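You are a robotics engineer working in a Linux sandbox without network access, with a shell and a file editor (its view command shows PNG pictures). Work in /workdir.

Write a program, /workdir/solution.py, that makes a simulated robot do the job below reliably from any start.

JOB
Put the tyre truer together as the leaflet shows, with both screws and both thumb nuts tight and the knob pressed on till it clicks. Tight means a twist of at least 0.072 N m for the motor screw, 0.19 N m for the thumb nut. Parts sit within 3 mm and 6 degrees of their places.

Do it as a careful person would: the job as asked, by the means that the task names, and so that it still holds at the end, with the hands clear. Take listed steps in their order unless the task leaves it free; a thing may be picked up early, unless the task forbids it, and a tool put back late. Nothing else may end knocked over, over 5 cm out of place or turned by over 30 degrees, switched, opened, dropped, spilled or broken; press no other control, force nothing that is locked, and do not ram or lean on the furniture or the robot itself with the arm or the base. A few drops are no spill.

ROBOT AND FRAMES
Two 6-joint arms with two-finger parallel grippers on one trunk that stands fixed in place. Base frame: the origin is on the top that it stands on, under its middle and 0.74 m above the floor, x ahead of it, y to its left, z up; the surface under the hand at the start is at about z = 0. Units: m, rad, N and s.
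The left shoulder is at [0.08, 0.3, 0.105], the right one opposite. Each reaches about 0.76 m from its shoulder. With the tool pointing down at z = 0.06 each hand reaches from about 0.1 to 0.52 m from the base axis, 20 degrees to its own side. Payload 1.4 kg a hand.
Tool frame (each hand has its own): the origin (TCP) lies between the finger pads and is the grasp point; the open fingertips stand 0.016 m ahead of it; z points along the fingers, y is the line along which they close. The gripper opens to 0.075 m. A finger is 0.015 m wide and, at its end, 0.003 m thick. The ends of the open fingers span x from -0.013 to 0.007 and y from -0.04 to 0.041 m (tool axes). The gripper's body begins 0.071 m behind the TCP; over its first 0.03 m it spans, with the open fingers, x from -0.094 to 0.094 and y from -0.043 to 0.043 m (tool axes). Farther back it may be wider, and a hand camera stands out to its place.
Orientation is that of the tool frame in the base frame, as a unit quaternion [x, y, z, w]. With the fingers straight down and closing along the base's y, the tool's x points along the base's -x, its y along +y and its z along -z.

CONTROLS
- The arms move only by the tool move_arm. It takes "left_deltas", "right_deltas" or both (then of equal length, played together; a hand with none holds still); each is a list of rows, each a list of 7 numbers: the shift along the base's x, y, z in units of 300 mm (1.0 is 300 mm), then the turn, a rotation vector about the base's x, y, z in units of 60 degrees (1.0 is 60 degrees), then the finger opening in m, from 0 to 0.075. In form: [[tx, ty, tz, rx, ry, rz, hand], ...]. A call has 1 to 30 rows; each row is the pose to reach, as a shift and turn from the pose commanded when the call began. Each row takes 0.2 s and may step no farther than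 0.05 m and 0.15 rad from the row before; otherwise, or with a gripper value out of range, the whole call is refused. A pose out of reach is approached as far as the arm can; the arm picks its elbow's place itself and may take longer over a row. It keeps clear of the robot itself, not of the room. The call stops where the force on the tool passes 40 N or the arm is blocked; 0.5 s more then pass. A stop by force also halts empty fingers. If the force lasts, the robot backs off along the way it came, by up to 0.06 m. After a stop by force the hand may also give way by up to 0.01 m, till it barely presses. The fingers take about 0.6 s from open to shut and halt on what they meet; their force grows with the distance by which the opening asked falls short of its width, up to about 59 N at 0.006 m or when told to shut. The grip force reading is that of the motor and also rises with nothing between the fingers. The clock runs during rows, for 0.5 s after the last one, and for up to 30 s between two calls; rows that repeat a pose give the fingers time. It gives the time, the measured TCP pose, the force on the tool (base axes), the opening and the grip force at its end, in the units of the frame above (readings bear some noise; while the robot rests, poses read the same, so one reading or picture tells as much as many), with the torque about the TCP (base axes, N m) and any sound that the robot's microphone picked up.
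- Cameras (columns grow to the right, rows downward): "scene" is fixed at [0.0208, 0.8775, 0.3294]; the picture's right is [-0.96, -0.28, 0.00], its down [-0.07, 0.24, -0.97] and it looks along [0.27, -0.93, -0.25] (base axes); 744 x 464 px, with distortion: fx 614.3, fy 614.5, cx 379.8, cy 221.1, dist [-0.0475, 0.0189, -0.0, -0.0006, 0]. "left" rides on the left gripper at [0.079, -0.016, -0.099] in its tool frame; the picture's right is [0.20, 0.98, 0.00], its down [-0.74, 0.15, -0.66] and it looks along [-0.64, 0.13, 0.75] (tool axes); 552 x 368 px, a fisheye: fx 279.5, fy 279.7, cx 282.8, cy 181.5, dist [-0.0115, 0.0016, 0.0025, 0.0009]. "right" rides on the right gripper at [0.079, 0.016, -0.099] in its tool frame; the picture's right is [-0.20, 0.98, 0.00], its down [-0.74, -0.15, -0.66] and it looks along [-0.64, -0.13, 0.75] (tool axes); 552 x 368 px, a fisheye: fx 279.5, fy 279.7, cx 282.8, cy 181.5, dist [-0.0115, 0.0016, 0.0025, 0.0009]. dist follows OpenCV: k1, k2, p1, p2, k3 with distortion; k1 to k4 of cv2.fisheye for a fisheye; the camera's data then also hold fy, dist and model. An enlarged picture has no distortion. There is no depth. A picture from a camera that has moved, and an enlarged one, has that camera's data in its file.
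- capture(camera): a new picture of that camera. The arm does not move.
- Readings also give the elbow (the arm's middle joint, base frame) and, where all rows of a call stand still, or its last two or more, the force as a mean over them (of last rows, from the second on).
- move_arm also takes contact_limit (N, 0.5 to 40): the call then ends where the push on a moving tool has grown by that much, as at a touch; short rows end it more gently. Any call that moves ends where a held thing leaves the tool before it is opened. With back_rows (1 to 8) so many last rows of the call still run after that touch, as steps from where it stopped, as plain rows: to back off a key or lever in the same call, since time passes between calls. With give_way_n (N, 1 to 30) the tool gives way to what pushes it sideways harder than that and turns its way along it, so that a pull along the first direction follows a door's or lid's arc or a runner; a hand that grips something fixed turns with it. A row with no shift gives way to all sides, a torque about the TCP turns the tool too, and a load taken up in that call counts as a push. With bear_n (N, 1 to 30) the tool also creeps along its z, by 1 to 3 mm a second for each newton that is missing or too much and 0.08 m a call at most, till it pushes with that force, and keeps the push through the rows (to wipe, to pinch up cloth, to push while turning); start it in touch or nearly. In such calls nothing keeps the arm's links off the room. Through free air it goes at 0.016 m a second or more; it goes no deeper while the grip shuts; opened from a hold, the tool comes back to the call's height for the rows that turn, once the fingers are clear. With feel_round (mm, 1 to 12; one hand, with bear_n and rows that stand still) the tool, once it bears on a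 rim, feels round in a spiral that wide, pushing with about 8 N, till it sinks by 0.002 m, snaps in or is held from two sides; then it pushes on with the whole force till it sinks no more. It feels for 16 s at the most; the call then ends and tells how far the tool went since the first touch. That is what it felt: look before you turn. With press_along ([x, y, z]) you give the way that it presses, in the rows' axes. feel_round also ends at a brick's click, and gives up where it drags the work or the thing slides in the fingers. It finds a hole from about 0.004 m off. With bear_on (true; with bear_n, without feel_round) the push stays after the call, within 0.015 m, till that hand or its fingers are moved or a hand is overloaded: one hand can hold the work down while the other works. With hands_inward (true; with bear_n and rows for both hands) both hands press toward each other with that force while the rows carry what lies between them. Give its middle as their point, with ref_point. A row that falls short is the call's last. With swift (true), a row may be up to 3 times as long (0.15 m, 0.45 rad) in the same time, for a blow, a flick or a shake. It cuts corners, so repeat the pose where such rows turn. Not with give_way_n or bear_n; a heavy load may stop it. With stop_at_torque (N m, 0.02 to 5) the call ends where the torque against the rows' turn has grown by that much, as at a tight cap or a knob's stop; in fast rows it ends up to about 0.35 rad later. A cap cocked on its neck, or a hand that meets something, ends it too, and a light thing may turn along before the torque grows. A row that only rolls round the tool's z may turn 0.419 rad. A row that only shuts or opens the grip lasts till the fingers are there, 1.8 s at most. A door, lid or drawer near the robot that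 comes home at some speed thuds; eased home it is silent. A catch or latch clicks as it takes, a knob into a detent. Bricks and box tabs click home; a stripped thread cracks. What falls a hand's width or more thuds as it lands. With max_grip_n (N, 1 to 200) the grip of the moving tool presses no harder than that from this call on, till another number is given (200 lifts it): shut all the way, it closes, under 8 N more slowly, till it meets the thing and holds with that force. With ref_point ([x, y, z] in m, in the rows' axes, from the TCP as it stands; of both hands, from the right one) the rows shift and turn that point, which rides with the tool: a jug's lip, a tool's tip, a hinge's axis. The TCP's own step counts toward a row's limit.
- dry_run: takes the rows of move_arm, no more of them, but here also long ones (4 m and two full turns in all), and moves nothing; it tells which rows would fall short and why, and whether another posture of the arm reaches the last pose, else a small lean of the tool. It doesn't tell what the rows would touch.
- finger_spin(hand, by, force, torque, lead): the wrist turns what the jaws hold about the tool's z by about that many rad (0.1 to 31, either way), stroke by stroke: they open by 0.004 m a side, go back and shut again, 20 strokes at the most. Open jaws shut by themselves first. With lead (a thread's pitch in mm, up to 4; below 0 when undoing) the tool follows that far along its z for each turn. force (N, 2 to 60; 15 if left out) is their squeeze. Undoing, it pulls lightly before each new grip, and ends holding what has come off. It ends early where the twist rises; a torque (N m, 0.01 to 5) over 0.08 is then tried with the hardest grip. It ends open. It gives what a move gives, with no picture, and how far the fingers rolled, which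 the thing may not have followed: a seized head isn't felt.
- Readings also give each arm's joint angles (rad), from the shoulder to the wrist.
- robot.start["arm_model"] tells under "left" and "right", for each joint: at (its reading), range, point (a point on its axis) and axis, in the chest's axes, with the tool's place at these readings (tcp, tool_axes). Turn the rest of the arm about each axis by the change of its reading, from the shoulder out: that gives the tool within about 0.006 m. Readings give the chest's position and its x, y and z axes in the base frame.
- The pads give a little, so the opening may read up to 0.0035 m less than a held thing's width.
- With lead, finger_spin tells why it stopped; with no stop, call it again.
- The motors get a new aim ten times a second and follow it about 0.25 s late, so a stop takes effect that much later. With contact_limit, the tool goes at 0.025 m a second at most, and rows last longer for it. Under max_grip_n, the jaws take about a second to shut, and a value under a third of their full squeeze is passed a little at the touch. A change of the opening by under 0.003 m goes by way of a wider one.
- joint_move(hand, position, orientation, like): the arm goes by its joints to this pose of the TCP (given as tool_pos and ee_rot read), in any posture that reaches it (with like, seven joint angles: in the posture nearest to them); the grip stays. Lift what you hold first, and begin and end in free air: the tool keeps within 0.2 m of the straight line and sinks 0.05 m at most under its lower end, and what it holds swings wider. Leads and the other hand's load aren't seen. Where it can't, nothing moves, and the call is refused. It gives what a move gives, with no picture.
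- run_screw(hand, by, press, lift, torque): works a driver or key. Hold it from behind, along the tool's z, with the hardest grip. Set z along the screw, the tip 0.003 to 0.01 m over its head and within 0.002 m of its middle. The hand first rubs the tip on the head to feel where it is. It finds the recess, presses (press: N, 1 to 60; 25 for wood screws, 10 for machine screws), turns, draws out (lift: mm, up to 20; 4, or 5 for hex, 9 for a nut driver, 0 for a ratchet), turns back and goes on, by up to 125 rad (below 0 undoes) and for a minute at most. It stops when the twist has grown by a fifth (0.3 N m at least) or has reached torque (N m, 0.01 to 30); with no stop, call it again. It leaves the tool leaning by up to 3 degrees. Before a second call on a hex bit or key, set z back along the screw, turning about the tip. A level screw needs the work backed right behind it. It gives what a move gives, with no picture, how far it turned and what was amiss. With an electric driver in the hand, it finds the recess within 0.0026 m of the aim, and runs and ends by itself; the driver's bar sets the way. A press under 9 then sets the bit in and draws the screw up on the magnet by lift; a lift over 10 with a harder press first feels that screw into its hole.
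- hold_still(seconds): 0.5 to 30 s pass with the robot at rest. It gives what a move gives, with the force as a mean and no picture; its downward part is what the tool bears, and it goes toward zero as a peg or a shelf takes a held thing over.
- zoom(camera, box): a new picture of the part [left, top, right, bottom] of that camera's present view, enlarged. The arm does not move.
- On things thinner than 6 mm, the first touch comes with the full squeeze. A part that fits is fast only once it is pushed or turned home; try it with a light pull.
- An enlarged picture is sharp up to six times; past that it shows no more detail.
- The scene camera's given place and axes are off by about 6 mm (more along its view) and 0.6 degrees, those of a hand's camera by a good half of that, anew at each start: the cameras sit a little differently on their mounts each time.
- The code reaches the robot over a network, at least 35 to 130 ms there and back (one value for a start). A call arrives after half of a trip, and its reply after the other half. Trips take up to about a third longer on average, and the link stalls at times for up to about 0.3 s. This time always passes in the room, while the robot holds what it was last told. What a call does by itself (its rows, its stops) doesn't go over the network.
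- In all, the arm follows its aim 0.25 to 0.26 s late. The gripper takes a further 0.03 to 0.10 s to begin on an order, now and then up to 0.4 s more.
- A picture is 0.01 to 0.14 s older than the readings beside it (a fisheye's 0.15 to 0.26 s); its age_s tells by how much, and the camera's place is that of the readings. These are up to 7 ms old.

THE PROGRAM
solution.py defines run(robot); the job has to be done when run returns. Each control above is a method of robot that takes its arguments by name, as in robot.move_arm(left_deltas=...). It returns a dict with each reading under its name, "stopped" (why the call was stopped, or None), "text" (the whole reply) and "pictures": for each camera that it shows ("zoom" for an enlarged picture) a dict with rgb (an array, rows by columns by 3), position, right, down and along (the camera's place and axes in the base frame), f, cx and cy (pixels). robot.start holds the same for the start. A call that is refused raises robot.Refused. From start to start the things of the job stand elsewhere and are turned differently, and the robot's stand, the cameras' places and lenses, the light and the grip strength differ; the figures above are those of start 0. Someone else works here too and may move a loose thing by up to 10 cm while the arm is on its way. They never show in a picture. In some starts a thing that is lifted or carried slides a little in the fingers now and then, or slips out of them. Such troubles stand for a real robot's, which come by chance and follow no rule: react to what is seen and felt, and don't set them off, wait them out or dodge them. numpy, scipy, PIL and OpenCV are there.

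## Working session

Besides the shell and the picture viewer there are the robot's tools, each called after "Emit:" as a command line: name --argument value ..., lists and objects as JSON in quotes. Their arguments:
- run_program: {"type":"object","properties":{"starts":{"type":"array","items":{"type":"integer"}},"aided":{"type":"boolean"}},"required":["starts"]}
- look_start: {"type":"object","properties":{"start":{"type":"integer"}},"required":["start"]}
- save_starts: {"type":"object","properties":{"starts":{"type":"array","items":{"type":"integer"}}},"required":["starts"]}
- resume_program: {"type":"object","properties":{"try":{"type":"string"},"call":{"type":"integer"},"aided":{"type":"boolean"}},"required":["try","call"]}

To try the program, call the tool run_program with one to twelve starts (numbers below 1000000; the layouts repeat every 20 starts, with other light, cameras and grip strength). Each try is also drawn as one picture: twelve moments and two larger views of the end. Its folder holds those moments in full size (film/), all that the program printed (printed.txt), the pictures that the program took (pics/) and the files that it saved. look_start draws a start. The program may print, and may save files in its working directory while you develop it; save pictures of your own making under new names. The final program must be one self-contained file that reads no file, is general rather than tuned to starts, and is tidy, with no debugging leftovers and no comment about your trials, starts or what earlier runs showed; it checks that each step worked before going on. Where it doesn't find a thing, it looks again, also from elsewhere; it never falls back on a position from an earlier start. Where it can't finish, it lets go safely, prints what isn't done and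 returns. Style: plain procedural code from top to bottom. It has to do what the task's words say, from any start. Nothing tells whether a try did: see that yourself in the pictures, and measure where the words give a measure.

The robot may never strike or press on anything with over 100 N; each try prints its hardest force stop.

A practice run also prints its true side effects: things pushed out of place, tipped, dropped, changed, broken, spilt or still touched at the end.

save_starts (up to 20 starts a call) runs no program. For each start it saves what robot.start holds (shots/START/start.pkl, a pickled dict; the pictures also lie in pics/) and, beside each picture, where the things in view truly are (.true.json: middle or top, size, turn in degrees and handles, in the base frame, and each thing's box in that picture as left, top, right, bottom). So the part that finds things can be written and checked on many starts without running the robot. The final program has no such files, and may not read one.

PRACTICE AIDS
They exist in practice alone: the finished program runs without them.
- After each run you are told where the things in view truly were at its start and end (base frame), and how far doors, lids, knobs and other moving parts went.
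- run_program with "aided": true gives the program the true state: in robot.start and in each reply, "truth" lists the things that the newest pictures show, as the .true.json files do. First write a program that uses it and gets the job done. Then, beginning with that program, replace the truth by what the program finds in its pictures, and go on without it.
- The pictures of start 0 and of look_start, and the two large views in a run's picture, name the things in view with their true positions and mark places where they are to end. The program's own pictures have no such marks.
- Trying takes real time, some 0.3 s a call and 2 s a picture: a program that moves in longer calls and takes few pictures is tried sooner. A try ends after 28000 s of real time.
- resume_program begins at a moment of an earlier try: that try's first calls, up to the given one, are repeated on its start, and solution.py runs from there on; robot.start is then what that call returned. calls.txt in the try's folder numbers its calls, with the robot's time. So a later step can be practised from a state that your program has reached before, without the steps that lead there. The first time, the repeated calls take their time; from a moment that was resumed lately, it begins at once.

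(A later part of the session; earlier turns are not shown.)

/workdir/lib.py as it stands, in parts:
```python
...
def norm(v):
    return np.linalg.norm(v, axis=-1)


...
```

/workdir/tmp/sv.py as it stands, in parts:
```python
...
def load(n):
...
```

Emit:
run_program --starts '[94,95,99,101,105,106,108,109,110,122,127,157]'

```text
start 94: the program ran to its end; ended at 1477 s after 824 calls; force stops 0; side effects: none; picture: runs/046_start94/film.png
truly, at the start (base frame, m): truer motor middle [0.333, 0.23, 0.027], turned -101.0 degrees; wheel spindle middle [0.34, -0.14, 0.021], turned 178.0 degrees; spindle clamp middle [0.258, -0.318, 0.016], turned 84.0 degrees; abrasive block middle [0.404, -0.368, 0.025], turned 43.0 degrees; motor screw middle [0.298, 0.156, 0.014], turned -111.0 degrees; motor screw middle [0.242, 0.065, 0.014], turned 114.0 degrees; thumb nut middle [0.286, -0.257, 0.013], turned 5.0 degrees; thumb nut middle [0.115, 0.058, 0.007], turned -11.0 degrees; speed knob middle [0.416, 0.306, 0.014], turned -177.0 degrees; stubby screwdriver middle [0.339, 0.321, 0.054], turned 76.0 degrees; truer bed middle [0.328, 0.025, 0.043], turned -90.0 degrees; truer work board middle [0.32, 0.025, 0.02], turned -90.0 degrees; truer leaflet middle [0.592, 0.025, 0.133], turned -90.0 degrees
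truly, at the end (base frame, m): truer motor middle [0.358, -0.009, 0.043], turned -90.0 degrees; wheel spindle middle [0.316, 0.026, 0.048], turned 88.0 degrees; spindle clamp middle [0.32, 0.026, 0.063], turned -92.0 degrees; abrasive block middle [0.291, 0.027, 0.041], turned -91.0 degrees; motor screw middle [0.378, 0.006, 0.023], turned 48.0 degrees; motor screw middle [0.377, -0.034, 0.023], turned -174.0 degrees; thumb nut middle [0.326, 0.052, 0.08], turned 0.0 degrees; thumb nut middle [0.325, 0.0, 0.08], turned 99.0 degrees; speed knob middle [0.367, 0.082, 0.05], turned 46.0 degrees; stubby screwdriver middle [0.337, 0.321, 0.054], turned 23.0 degrees; truer work board middle [0.32, 0.025, 0.02], turned -90.0 degrees; truer bed middle [0.327, 0.026, 0.043], turned -92.0 degrees
The screw is tight at about 0.19 N m.
The screw is tight at about 0.26 N m.
The nut is tight at about 0.41 N m.
The nut is tight at about 0.33 N m.
Setback with the block: the block slipped in the fingers.

start 95: the program ran to its end; ended at 1387 s after 775 calls; force stops 0; side effects: none; picture: runs/046_start95/film.png
truly, at the start (base frame, m): truer motor middle [0.291, 0.284, 0.027], turned -133.0 degrees; wheel spindle middle [0.383, -0.402, 0.021], turned 74.0 degrees; spindle clamp middle [0.261, -0.036, 0.016], turned -119.0 degrees; abrasive block middle [0.353, -0.306, 0.025], turned 159.0 degrees; motor screw middle [0.241, -0.197, 0.014], turned 30.0 degrees; motor screw middle [0.225, 0.244, 0.014], turned -161.0 degrees; thumb nut middle [0.465, -0.281, 0.013], turned -169.0 degrees; thumb nut middle [0.342, -0.159, 0.013], turned 92.0 degrees; speed knob middle [0.496, 0.221, 0.014], turned 13.0 degrees; stubby screwdriver middle [0.389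, 0.271, 0.054], turned 76.0 degrees; truer bed middle [0.378, -0.025, 0.043], turned -90.0 degrees; truer work board middle [0.37, -0.025, 0.02], turned -90.0 degrees; truer leaflet middle [0.642, -0.025, 0.133], turned -90.0 degrees
truly, at the end (base frame, m): truer motor middle [0.41, -0.058, 0.043], turned -89.0 degrees; wheel spindle middle [0.366, -0.025, 0.048], turned 90.0 degrees; spindle clamp middle [0.371, -0.025, 0.063], turned -91.0 degrees; abrasive block middle [0.341, -0.024, 0.041], turned -91.0 degrees; motor screw middle [0.428, -0.083, 0.023], turned -99.0 degrees; motor screw middle [0.429, -0.043, 0.023], turned 9.0 degrees; thumb nut middle [0.376, 0.002, 0.08], turned -172.0 degrees; thumb nut middle [0.376, -0.05, 0.08], turned -149.0 degrees; speed knob middle [0.416, 0.032, 0.05], turned 27.0 degrees; stubby screwdriver middle [0.387, 0.272, 0.054], turned 23.0 degrees; red tape gun middle [0.199, 0.792, 0.029], turned 2.0 degrees; truer bed middle [0.377, -0.024, 0.043], turned -90.0 degrees; truer work board middle [0.37, -0.025, 0.02], turned -90.0 degrees
The screw is tight at about 0.26 N m.
The screw is tight at about 0.17 N m.
The nut is tight at about 0.42 N m.
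The nut is tight at about 0.39 N m.

start 99: the program ran to its end; ended at 1405 s after 752 calls; force stops 0; side effects: none; picture: runs/046_start99/film.png
truly, at the start (base frame, m): truer motor middle [0.434, 0.184, 0.027], turned -16.0 degrees; wheel spindle middle [0.412, -0.225, 0.021], turned 32.0 degrees; spindle clamp middle [0.228, -0.041, 0.016], turned 94.0 degrees; abrasive block middle [0.172, -0.213, 0.025], turned -95.0 degrees; thumb nut middle [0.335, -0.211, 0.013], turned 113.0 degrees; thumb nut middle [0.294, -0.096, 0.013], turned -178.0 degrees; speed knob middle [0.446, 0.031, 0.014], turned 171.0 degrees; stubby screwdriver middle [0.339, 0.321, 0.054], turned 76.0 degrees; truer bed middle [0.328, 0.025, 0.043], turned -90.0 degrees; truer work board middle [0.32, 0.025, 0.02], turned -90.0 degrees; truer leaflet middle [0.592, 0.025, 0.133], turned -90.0 degrees
truly, at the end (base frame, m): truer motor middle [0.36, -0.008, 0.043], turned -89.0 degrees; wheel spindle middle [0.316, 0.025, 0.048], turned -91.0 degrees; spindle clamp middle [0.32, 0.026, 0.063], turned -91.0 degrees; abrasive block middle [0.291, 0.026, 0.041], turned -91.0 degrees; motor screw middle [0.379, 0.007, 0.023], turned 154.0 degrees; thumb nut middle [0.326, 0.052, 0.08], turned -113.0 degrees; thumb nut middle [0.326, 0.0, 0.08], turned 151.0 degrees; speed knob middle [0.367, 0.082, 0.05], turned -39.0 degrees; stubby screwdriver middle [0.337, 0.321, 0.054], turned 23.0 degrees; truer work board middle [0.32, 0.025, 0.02], turned -90.0 degrees; truer bed middle [0.327, 0.026, 0.043], turned -91.0 degrees
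The screw is tight at about 0.25 N m.
The screw is tight at about 0.16 N m.
The nut is tight at about 0.30 N m.
The nut is tight at about 0.43 N m.

start 101: the program ran to its end; ended at 1457 s after 813 calls; force stops 0; side effects: none; picture: runs/046_start101/film.png
truly, at the start (base frame, m): truer motor middle [0.424, 0.092, 0.027], turned -116.0 degrees; wheel spindle middle [0.434, -0.346, 0.021], turned 173.0 degrees; spindle clamp middle [0.434, -0.229, 0.016], turned -99.0 degrees; abrasive block middle [0.218, -0.372, 0.025], turned -63.0 degrees; motor screw middle [0.26, 0.244, 0.014], turned 44.0 degrees; thumb nut middle [0.206, -0.012, 0.013], turned 77.0 degrees; thumb nut middle [0.343, -0.348, 0.013], turned 126.0 degrees; speed knob middle [0.167, -0.086, 0.014], turned -151.0 degrees; stubby screwdriver middle [0.339, 0.221, 0.054], turned 76.0 degrees; truer bed middle [0.328, -0.075, 0.043], turned -90.0 degrees; truer work board middle [0.32, -0.075, 0.02], turned -90.0 degrees; truer leaflet middle [0.592, -0.075, 0.133], turned -90.0 degrees
truly, at the end (base frame, m): truer motor middle [0.36, -0.109, 0.043], turned -89.0 degrees; wheel spindle middle [0.315, -0.075, 0.048], turned 90.0 degrees; spindle clamp middle [0.32, -0.075, 0.063], turned -90.0 degrees; abrasive block middle [0.291, -0.075, 0.041], turned -90.0 degrees; motor screw middle [0.379, -0.093, 0.023], turned -50.0 degrees; motor screw middle [0.379, -0.133, 0.023], turned -174.0 degrees; thumb nut middle [0.326, -0.101, 0.08], turned -30.0 degrees; thumb nut middle [0.326, -0.049, 0.08], turned -114.0 degrees; speed knob middle [0.366, -0.018, 0.05], turned 149.0 degrees; stubby screwdriver middle [0.337, 0.221, 0.054], turned 23.0 degrees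; truer bed middle [0.327, -0.075, 0.043], turned -90.0 degrees; truer work board middle [0.32, -0.075, 0.02], turned -90.0 degrees; red tape gun middle [0.149, 0.742, 0.029], turned 2.0 degrees
The screw is tight at about 0.19 N m.
The screw is tight at about 0.23 N m.
The nut is tight at about 0.40 N m.
The nut is tight at about 0.28 N m.
Setback with the block: the block slipped in the fingers.

start 105: the program ran to its end; ended at 1336 s after 714 calls; force stops 0; side effects: none; picture: runs/046_start105/film.png
truly, at the start (base frame, m): truer motor middle [0.351, 0.213, 0.027], turned -170.0 degrees; wheel spindle middle [0.157, 0.045, 0.021], turned -106.0 degrees; spindle clamp middle [0.26, -0.216, 0.016], turned -117.0 degrees; abrasive block middle [0.427, -0.088, 0.025], turned -121.0 degrees; motor screw middle [0.438, 0.043, 0.014], turned -66.0 degrees; motor screw middle [0.262, 0.401, 0.014], turned 30.0 degrees; thumb nut middle [0.429, 0.19, 0.013], turned 155.0 degrees; thumb nut middle [0.167, -0.186, 0.013], turned 144.0 degrees; speed knob middle [0.406, 0.327, 0.014], turned -104.0 degrees; stubby screwdriver middle [0.339, 0.371, 0.054], turned 76.0 degrees; truer bed middle [0.328, 0.075, 0.043], turned -90.0 degrees; truer work board middle [0.32, 0.075, 0.02], turned -90.0 degrees; truer leaflet middle [0.592, 0.075, 0.133], turned -90.0 degrees
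truly, at the end (base frame, m): truer motor middle [0.359, 0.041, 0.043], turned -89.0 degrees; wheel spindle middle [0.316, 0.075, 0.048], turned -91.0 degrees; spindle clamp middle [0.32, 0.075, 0.063], turned -91.0 degrees; abrasive block middle [0.291, 0.076, 0.041], turned -91.0 degrees; motor screw middle [0.379, 0.056, 0.023], turned -150.0 degrees; motor screw middle [0.378, 0.016, 0.023], turned -10.0 degrees; thumb nut middle [0.326, 0.101, 0.08], turned 154.0 degrees; thumb nut middle [0.326, 0.049, 0.08], turned 174.0 degrees; speed knob middle [0.367, 0.131, 0.05], turned 135.0 degrees; stubby screwdriver middle [0.337, 0.371, 0.054], turned 23.0 degrees; truer work board middle [0.32, 0.075, 0.02], turned -90.0 degrees; truer bed middle [0.327, 0.075, 0.043], turned -91.0 degrees
The screw is tight at about 0.23 N m.
The screw is tight at about 0.16 N m.
The nut is tight at about 0.44 N m.
The nut is tight at about 0.30 N m.

start 106: the program ran to its end; ended at 1435 s after 779 calls; force stops 0; side effects: none; picture: runs/046_start106/film.png
truly, at the start (base frame, m): truer motor middle [0.382, 0.135, 0.027], turned 170.0 degrees; wheel spindle middle [0.351, -0.231, 0.021], turned -71.0 degrees; spindle clamp middle [0.238, -0.261, 0.016], turned -119.0 degrees; abrasive block middle [0.453, -0.337, 0.025], turned 27.0 degrees; motor screw middle [0.482, 0.163, 0.014], turned -66.0 degrees; motor screw middle [0.262, 0.047, 0.014], turned -97.0 degrees; thumb nut middle [0.493, -0.211, 0.013], turned -19.0 degrees; thumb nut middle [0.399, -0.436, 0.013], turned -116.0 degrees; speed knob middle [0.197, 0.135, 0.011], turned -101.0 degrees; stubby screwdriver middle [0.389, 0.271, 0.054], turned 76.0 degrees; truer bed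 middle [0.378, -0.025, 0.043], turned -90.0 degrees; truer work board middle [0.37, -0.025, 0.02], turned -90.0 degrees; truer leaflet middle [0.648, -0.012, 0.133], turned -91.0 degrees
truly, at the end (base frame, m): truer motor middle [0.41, -0.059, 0.043], turned -89.0 degrees; wheel spindle middle [0.366, -0.026, 0.048], turned -90.0 degrees; spindle clamp middle [0.371, -0.026, 0.063], turned -90.0 degrees; abrasive block middle [0.341, -0.025, 0.041], turned -90.0 degrees; motor screw middle [0.429, -0.083, 0.023], turned 111.0 degrees; motor screw middle [0.429, -0.043, 0.023], turned 24.0 degrees; thumb nut middle [0.376, -0.051, 0.08], turned 131.0 degrees; thumb nut middle [0.376, 0.001, 0.08], turned -82.0 degrees; speed knob middle [0.416, 0.032, 0.05], turned -29.0 degrees; stubby screwdriver middle [0.387, 0.271, 0.054], turned 23.0 degrees; red tape gun middle [0.199, 0.792, 0.029], turned 2.0 degrees; truer bed middle [0.377, -0.025, 0.043], turned -90.0 degrees; truer work board middle [0.37, -0.025, 0.02], turned -90.0 degrees
The screw is tight at about 0.17 N m.
The screw is tight at about 0.25 N m.
The nut is tight at about 0.36 N m.
The nut is tight at about 0.46 N m.

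start 108: the program ran to its end; ended at 1633 s after 961 calls; force stops 0; side effects: none; picture: runs/046_start108/film.png
truly, at the start (base frame, m): truer motor middle [0.223, 0.22, 0.027], turned 156.0 degrees; wheel spindle middle [0.477, -0.19, 0.021], turned -152.0 degrees; spindle clamp middle [0.37, -0.215, 0.016], turned 60.0 degrees; abrasive block middle [0.463, -0.326, 0.025], turned 2.0 degrees; motor screw middle [0.319, 0.348, 0.014], turned 174.0 degrees; motor screw middle [0.255, 0.137, 0.014], turned -104.0 degrees; thumb nut middle [0.197, -0.175, 0.009], turned 122.0 degrees; thumb nut middle [0.219, 0.048, 0.013], turned -61.0 degrees; speed knob middle [0.255, 0.34, 0.014], turned -112.0 degrees; stubby screwdriver middle [0.389, 0.321, 0.054], turned 76.0 degrees; truer bed middle [0.378, 0.025, 0.043], turned -90.0 degrees; truer work board middle [0.37, 0.025, 0.02], turned -90.0 degrees; truer leaflet middle [0.642, 0.025, 0.133], turned -90.0 degrees
truly, at the end (base frame, m): truer motor middle [0.412, -0.008, 0.043], turned -90.0 degrees; wheel spindle middle [0.368, 0.026, 0.048], turned 90.0 degrees; spindle clamp middle [0.372, 0.026, 0.063], turned -90.0 degrees; abrasive block middle [0.343, 0.027, 0.041], turned -90.0 degrees; motor screw middle [0.431, -0.032, 0.023], turned -38.0 degrees; motor screw middle [0.431, 0.008, 0.023], turned 179.0 degrees; thumb nut middle [0.378, 0.0, 0.08], turned 148.0 degrees; thumb nut middle [0.378, 0.052, 0.08], turned -77.0 degrees; speed knob middle [0.418, 0.083, 0.05], turned -38.0 degrees; stubby screwdriver middle [0.388, 0.321, 0.054], turned 23.0 degrees; truer work board middle [0.37, 0.025, 0.02], turned -90.0 degrees; truer bed middle [0.379, 0.026, 0.043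], turned -90.0 degrees
The screw is tight at about 0.19 N m.
The screw is tight at about 0.19 N m.
The nut is tight at about 0.31 N m.
Setback with the nut: the nut slipped in the fingers.
The nut is tight at about 0.31 N m.

start 109: the program ran to its end; ended at 1412 s after 771 calls; force stops 0; side effects: none; picture: runs/046_start109/film.png
truly, at the start (base frame, m): truer motor middle [0.416, 0.141, 0.027], turned 16.0 degrees; wheel spindle middle [0.17, -0.156, 0.021], turned 57.0 degrees; spindle clamp middle [0.359, -0.443, 0.016], turned 22.0 degrees; abrasive block middle [0.376, -0.363, 0.025], turned 168.0 degrees; motor screw middle [0.425, -0.067, 0.014], turned -137.0 degrees; motor screw middle [0.227, -0.024, 0.014], turned -71.0 degrees; thumb nut middle [0.192, -0.02, 0.013], turned -106.0 degrees; thumb nut middle [0.18, -0.329, 0.013], turned -86.0 degrees; speed knob middle [0.2, 0.148, 0.014], turned -17.0 degrees; stubby screwdriver middle [0.339, 0.221, 0.054], turned 76.0 degrees; truer bed middle [0.328, -0.075, 0.043], turned -90.0 degrees; truer work board middle [0.32, -0.075, 0.02], turned -90.0 degrees; truer leaflet middle [0.592, -0.075, 0.133], turned -90.0 degrees
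truly, at the end (base frame, m): truer motor middle [0.36, -0.109, 0.043], turned -89.0 degrees; wheel spindle middle [0.316, -0.076, 0.048], turned 90.0 degrees; spindle clamp middle [0.321, -0.076, 0.063], turned -90.0 degrees; abrasive block middle [0.291, -0.076, 0.041], turned -91.0 degrees; motor screw middle [0.379, -0.094, 0.023], turned -142.0 degrees; motor screw middle [0.379, -0.134, 0.023], turned 146.0 degrees; thumb nut middle [0.326, -0.05, 0.08], turned 7.0 degrees; thumb nut middle [0.326, -0.102, 0.08], turned 106.0 degrees; speed knob middle [0.366, -0.019, 0.05], turned 43.0 degrees; stubby screwdriver middle [0.337, 0.221, 0.054], turned 23.0 degrees; truer bed middle [0.327, -0.076, 0.043], turned -90.0 degrees; truer work board middle [0.32, -0.075, 0.02], turned -90.0 degrees; red tape gun middle [0.149, 0.742, 0.029], turned 2.0 degrees
The screw is tight at about 0.23 N m.
The screw is tight at about 0.26 N m.
The nut is tight at about 0.29 N m.
The nut is tight at about 0.29 N m.

start 110: the program ran to its end; ended at 1344 s after 732 calls; force stops 0; side effects: none; picture: runs/046_start110/film.png
truly, at the start (base frame, m): truer motor middle [0.421, 0.266, 0.027], turned 174.0 degrees; wheel spindle middle [0.138, -0.076, 0.016], turned 25.0 degrees; spindle clamp middle [0.274, -0.36, 0.016], turned 123.0 degrees; abrasive block middle [0.425, -0.261, 0.025], turned -147.0 degrees; motor screw middle [0.473, -0.062, 0.014], turned -179.0 degrees; motor screw middle [0.327, 0.224, 0.014], turned -11.0 degrees; thumb nut middle [0.236, -0.223, 0.013], turned -114.0 degrees; thumb nut middle [0.202, -0.157, 0.013], turned 103.0 degrees; speed knob middle [0.349, 0.178, 0.014], turned -90.0 degrees; stubby screwdriver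 middle [0.339, 0.321, 0.054], turned 76.0 degrees; truer bed middle [0.328, 0.025, 0.043], turned -90.0 degrees; truer work board middle [0.32, 0.025, 0.02], turned -90.0 degrees; truer leaflet middle [0.592, 0.025, 0.133], turned -90.0 degrees
truly, at the end (base frame, m): truer motor middle [0.362, -0.008, 0.043], turned -90.0 degrees; wheel spindle middle [0.319, 0.026, 0.048], turned -91.0 degrees; spindle clamp middle [0.323, 0.026, 0.063], turned -91.0 degrees; abrasive block middle [0.294, 0.027, 0.041], turned -91.0 degrees; motor screw middle [0.38, -0.033, 0.023], turned 168.0 degrees; motor screw middle [0.381, 0.007, 0.023], turned 105.0 degrees; thumb nut middle [0.329, 0.052, 0.08], turned 6.0 degrees; thumb nut middle [0.328, 0.0, 0.08], turned 71.0 degrees; speed knob middle [0.37, 0.082, 0.05], turned 178.0 degrees; stubby screwdriver middle [0.337, 0.321, 0.054], turned 23.0 degrees; truer work board middle [0.32, 0.025, 0.02], turned -90.0 degrees; truer bed middle [0.33, 0.026, 0.043], turned -91.0 degrees
The screw is tight at about 0.28 N m.
The screw is tight at about 0.23 N m.
The nut is tight at about 0.27 N m.
The nut is tight at about 0.34 N m.

start 122: the program ran to its end; ended at 1685 s after 965 calls; force stops 0; side effects: none; picture: runs/046_start122/film.png
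truly, at the start (base frame, m): truer motor middle [0.459, 0.155, 0.027], turned 45.0 degrees; wheel spindle middle [0.488, -0.146, 0.021], turned -88.0 degrees; spindle clamp middle [0.229, -0.284, 0.016], turned 153.0 degrees; abrasive block middle [0.188, -0.138, 0.024], turned -152.0 degrees; motor screw middle [0.511, 0.081, 0.014], turned 45.0 degrees; motor screw middle [0.273, -0.063, 0.014], turned 131.0 degrees; thumb nut middle [0.256, 0.077, 0.013], turned -94.0 degrees; thumb nut middle [0.425, -0.424, 0.013], turned 68.0 degrees; speed knob middle [0.283, 0.258, 0.014], turned -144.0 degrees; stubby screwdriver middle [0.389, 0.271, 0.054], turned 76.0 degrees; truer bed middle [0.378, -0.025, 0.043], turned -90.0 degrees; truer work board middle [0.37, -0.025, 0.02], turned -90.0 degrees; truer leaflet middle [0.645, 0.002, 0.133], turned -90.0 degrees
truly, at the end (base frame, m): truer motor middle [0.407, -0.058, 0.043], turned -91.0 degrees; wheel spindle middle [0.364, -0.024, 0.048], turned -91.0 degrees; spindle clamp middle [0.368, -0.025, 0.063], turned -91.0 degrees; abrasive block middle [0.339, -0.024, 0.041], turned -91.0 degrees; motor screw middle [0.426, -0.043, 0.023], turned -17.0 degrees; motor screw middle [0.426, -0.083, 0.023], turned 18.0 degrees; thumb nut middle [0.374, 0.002, 0.08], turned -107.0 degrees; thumb nut middle [0.373, -0.05, 0.08], turned 96.0 degrees; speed knob middle [0.414, 0.032, 0.05], turned 5.0 degrees; stubby screwdriver middle [0.387, 0.272, 0.054], turned 23.0 degrees; red tape gun middle [0.199, 0.792, 0.029], turned 2.0 degrees; truer bed middle [0.374, -0.024, 0.043], turned -91.0 degrees; truer work board middle [0.37, -0.024, 0.02], turned -90.0 degrees
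The screw is tight at about 0.18 N m.
The screw is tight at about 0.30 N m.
Setback with the clamp: the clamp slipped in the fingers.
Setback with the clamp: the clamp is not where it was.
The nut is tight at about 0.41 N m.
Setback with the nut: the nut slipped in the fingers.
The nut is tight at about 0.38 N m.

start 127: the program ran to its end; ended at 1487 s after 849 calls; force stops 0; side effects: none; picture: runs/046_start127/film.png
truly, at the start (base frame, m): truer motor middle [0.203, 0.075, 0.027], turned 62.0 degrees; wheel spindle middle [0.39, -0.124, 0.021], turned 2.0 degrees; spindle clamp middle [0.36, -0.2, 0.016], turned 14.0 degrees; abrasive block middle [0.277, -0.273, 0.025], turned -76.0 degrees; motor screw middle [0.344, 0.305, 0.014], turned -151.0 degrees; thumb nut middle [0.495, -0.176, 0.013], turned 21.0 degrees; thumb nut middle [0.087, -0.083, 0.007], turned 23.0 degrees; speed knob middle [0.441, 0.171, 0.014], turned 5.0 degrees; stubby screwdriver middle [0.388, 0.321, 0.054], turned 65.0 degrees; truer bed middle [0.378, 0.025, 0.043], turned -90.0 degrees; truer work board middle [0.37, 0.025, 0.02], turned -90.0 degrees; truer leaflet middle [0.642, 0.025, 0.133], turned -90.0 degrees
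truly, at the end (base frame, m): truer motor middle [0.411, -0.01, 0.043], turned -90.0 degrees; wheel spindle middle [0.368, 0.024, 0.048], turned -90.0 degrees; spindle clamp middle [0.372, 0.024, 0.063], turned -90.0 degrees; abrasive block middle [0.343, 0.024, 0.041], turned -91.0 degrees; motor screw middle [0.43, 0.006, 0.023], turned -4.0 degrees; motor screw middle [0.43, -0.034, 0.023], turned -46.0 degrees; thumb nut middle [0.378, 0.05, 0.08], turned 21.0 degrees; thumb nut middle [0.377, -0.002, 0.08], turned -69.0 degrees; speed knob middle [0.418, 0.081, 0.05], turned 64.0 degrees; stubby screwdriver middle [0.387, 0.322, 0.054], turned 25.0 degrees; truer work board middle [0.37, 0.025, 0.02], turned -90.0 degrees; truer bed middle [0.378, 0.024, 0.043], turned -90.0 degrees
The screw is tight at about 0.19 N m.
The screw is tight at about 0.21 N m.
The nut is tight at about 0.32 N m.
The nut is tight at about 0.32 N m.

start 157: the program ran to its end; ended at 1598 s after 922 calls; force stops 0; side effects: none; picture: runs/046_start157/film.png
truly, at the start (base frame, m): truer motor middle [0.192, 0.099, 0.026], turned -36.0 degrees; wheel spindle middle [0.409, -0.274, 0.021], turned 173.0 degrees; spindle clamp middle [0.51, 0.12, 0.016], turned -100.0 degrees; abrasive block middle [0.215, -0.227, 0.025], turned 127.0 degrees; motor screw middle [0.308, -0.135, 0.014], turned -49.0 degrees; motor screw middle [0.255, 0.259, 0.014], turned 0.0 degrees; thumb nut middle [0.226, 0.193, 0.013], turned -143.0 degrees; thumb nut middle [0.219, 0.009, 0.013], turned 88.0 degrees; speed knob middle [0.274, 0.199, 0.014], turned 90.0 degrees; stubby screwdriver middle [0.389, 0.321, 0.054], turned 76.0 degrees; truer bed middle [0.378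, 0.025, 0.043], turned -90.0 degrees; truer work board middle [0.37, 0.025, 0.02], turned -90.0 degrees; truer leaflet middle [0.642, 0.025, 0.133], turned -90.0 degrees
truly, at the end (base frame, m): truer motor middle [0.411, -0.008, 0.043], turned -89.0 degrees; wheel spindle middle [0.367, 0.025, 0.048], turned 90.0 degrees; spindle clamp middle [0.371, 0.025, 0.063], turned -90.0 degrees; abrasive block middle [0.342, 0.025, 0.041], turned -90.0 degrees; motor screw middle [0.43, 0.008, 0.023], turned -111.0 degrees; thumb nut middle [0.377, 0.051, 0.08], turned 37.0 degrees; thumb nut middle [0.377, -0.001, 0.08], turned -37.0 degrees; speed knob middle [0.417, 0.082, 0.05], turned 150.0 degrees; stubby screwdriver middle [0.388, 0.322, 0.054], turned 22.0 degrees; truer work board middle [0.37, 0.025, 0.02], turned -90.0 degrees; truer bed middle [0.378, 0.025, 0.043], turned -90.0 degrees
The screw is tight at about 0.24 N m.
The screw is tight at about 0.25 N m.
The nut is tight at about 0.44 N m.
The nut is tight at about 0.26 N m.
```

```bash
cd /workdir; python - <<'EOF'
import glob,cv2,numpy as np,os,json
rows=[]
for run,bed in (('046_start99',(0.327,0.026)),('046_start157',(0.378,0.025)),('043_start74',(0.33,0.027)),('043_start79',(0.327,0.026)),('043_start98',(0.377,-0.025))):
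    P=np.array([bed[0]+0.052,bed[1]-0.058,0.028]); best=[]
    files=sorted(glob.glob(f'runs/{run}/pics/*_zoom.json'),key=lambda p:int(os.path.basename(p).split('_')[0]))
    for k,p in enumerate(files):
        j=json.load(open(p)); R=np.array([j['right'],j['down'],j['along']]); c=R@(P-j['position'])
        if j['f']>1000 and c[2]>0.03 and np.abs(c[:2]/c[2]*j['f']).max()<330: best.append(k)
    k=best[-1]
    ims=[cv2.resize(cv2.imread(files[i].replace('.json','.png')),(300,300),interpolation=cv2.INTER_AREA) for i in (k,k-1,len(files)-2)]
    cv2.putText(ims[0],run[4:],(5,22),0,0.7,(0,255,255),2); rows.append(np.vstack(ims))
cv2.imwrite('tmp/a.png',np.hstack(rows))
EOF
```

```text
(no output)
```

View /workdir/tmp/a.png

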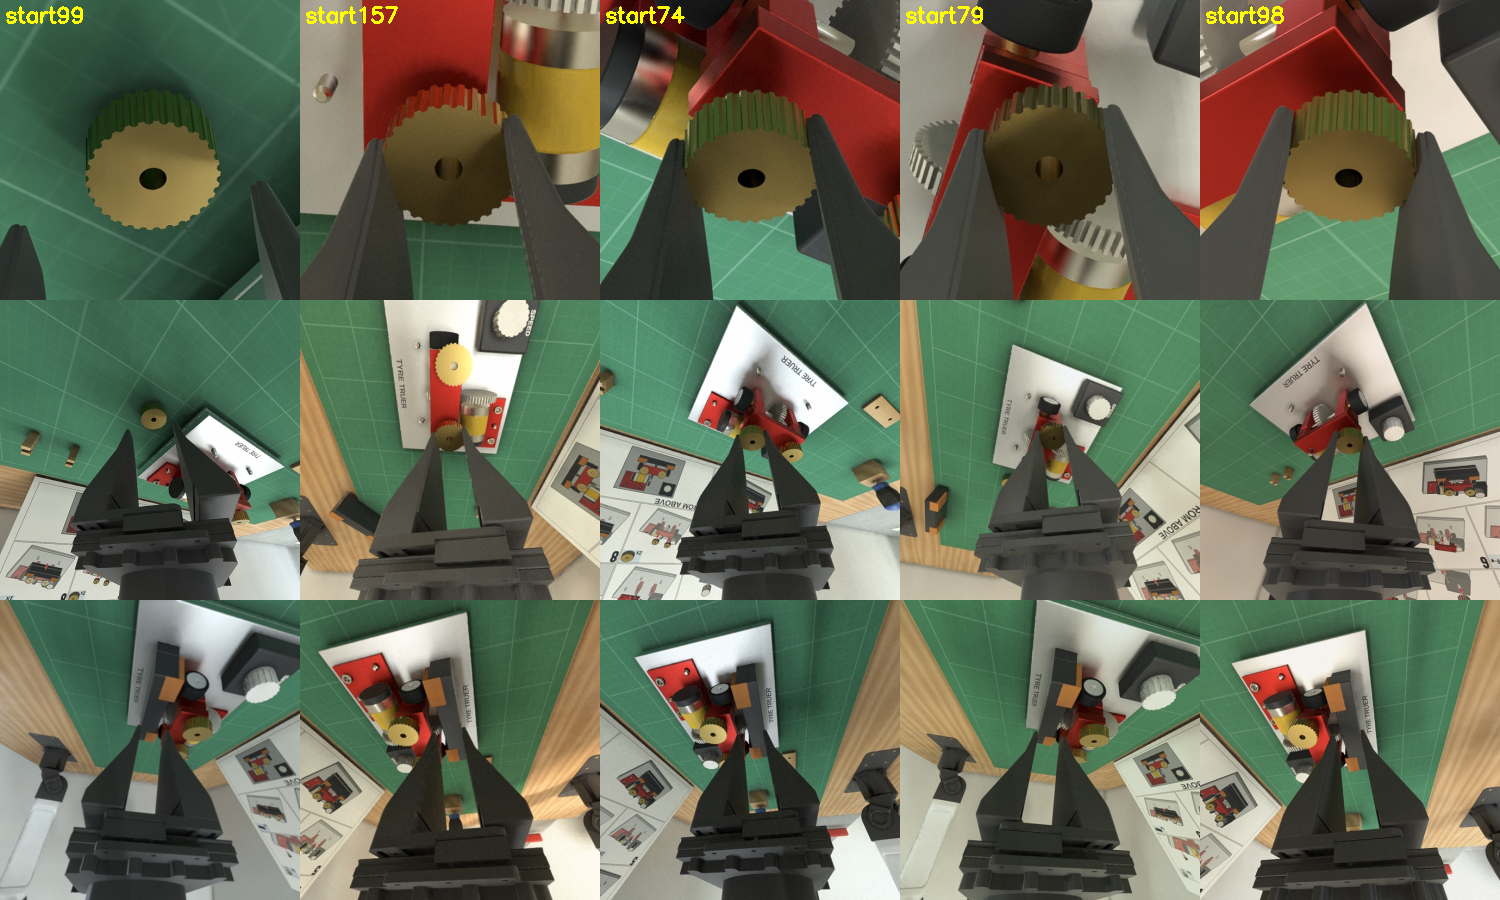

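View /workdir/runs/046_start122/film.png

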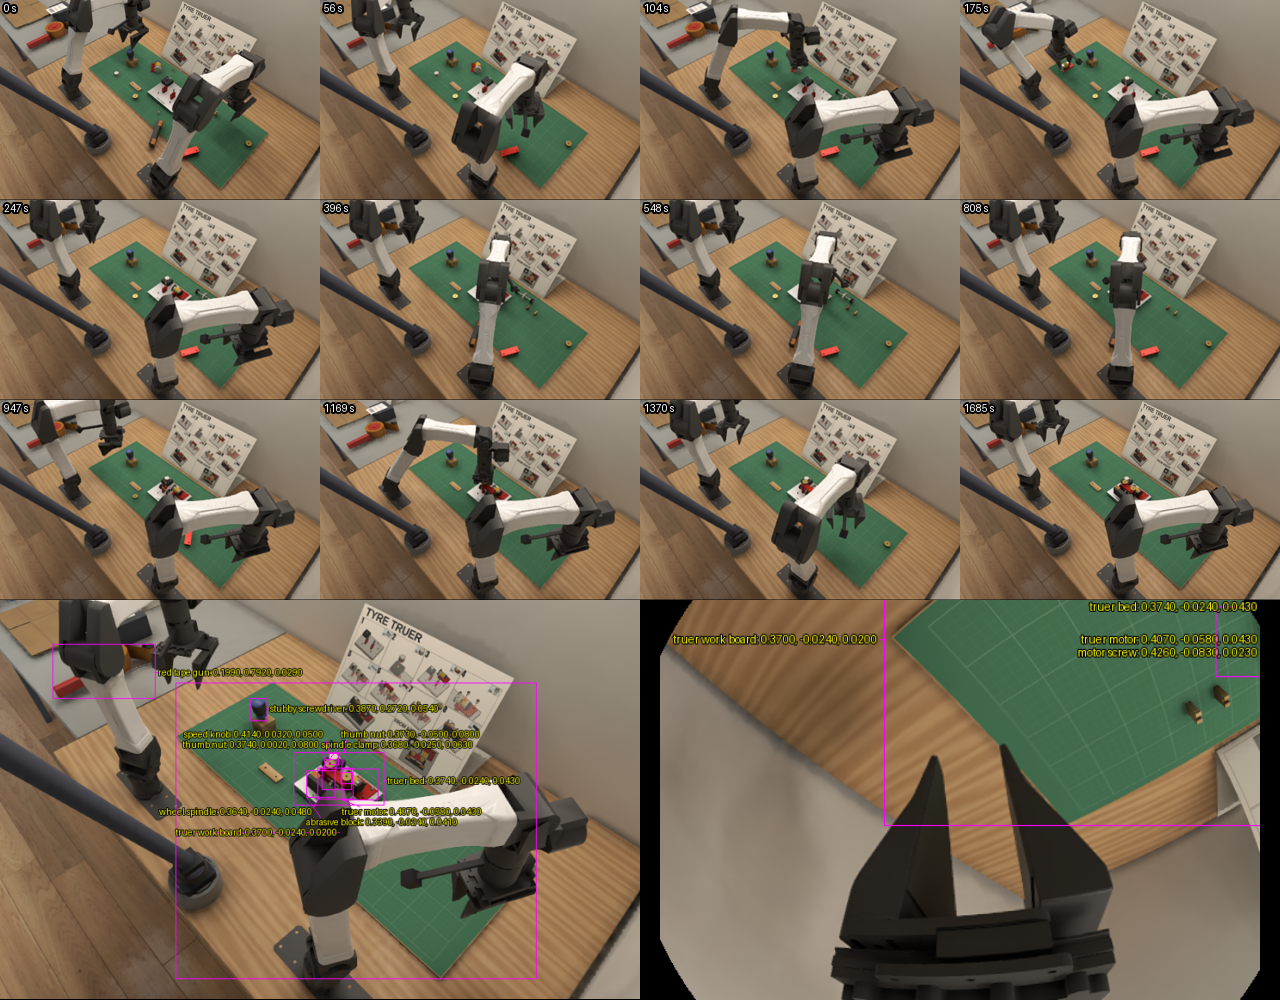

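```bash
cd /workdir; python - <<'EOF'
import glob,cv2,numpy as np,os,json
def files(run): return sorted(glob.glob(f'runs/{run}/pics/*_zoom.json'),key=lambda p:int(os.path.basename(p).split('_')[0]))
def im(p,t):
    a=cv2.resize(cv2.imread(p.replace('.json','.png')),(300,300),interpolation=cv2.INTER_AREA); cv2.putText(a,t+' '+os.path.basename(p).split('_')[0],(5,22),0,0.7,(0,255,255),2); return a
ims=[]
for run in ('046_start99','043_start79'):
    F=files(run); J=[json.load(open(p)) for p in F]
    # last enlarged picture aimed at the height of a seated screw near the bed
    ks=[k for k,j in enumerate(J) if j['f']>1000 and j['position'][2]<0.16 and np.linalg.norm((np.array(j['position'])+np.array(j['along'])*(0.028-j['position'][2])/j['along'][2])[:2]-[0.379,-0.032])<0.018]
    ims+=[im(F[ks[-1]],run[9:]),im(F[ks[-1]-1],run[9:])]
ims.append(ims[0]*0)
for run in ('046_start94','046_start101','046_start108','046_start122'):
    F=files(run); J=[json.load(open(p)) for p in F]
    wide=[j['f']<400 for j in J]
    starts=[k for k in range(45,len(F)-20) if all(wide[k:k+20]) and not wide[k-1]]
    print(run,[os.path.basename(F[k]) for k in starts])
    for k in starts:
        nxt=next(i for i in range(k+20,len(F)) if not wide[i])
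        ims+=[im(F[k-1],run[9:]),im(F[nxt-1],run[9:])]
while len(ims)%5: ims.append(ims[0]*0)
cv2.imwrite('tmp/a.png',np.vstack([np.hstack(ims[i:i+5]) for i in range(0,len(ims),5)]))
EOF
```

```text
046_start94 ['798_zoom.json']
046_start101 ['790_zoom.json']
046_start108 ['778_zoom.json']
046_start122 ['549_zoom.json', '604_zoom.json', '821_zoom.json']
```

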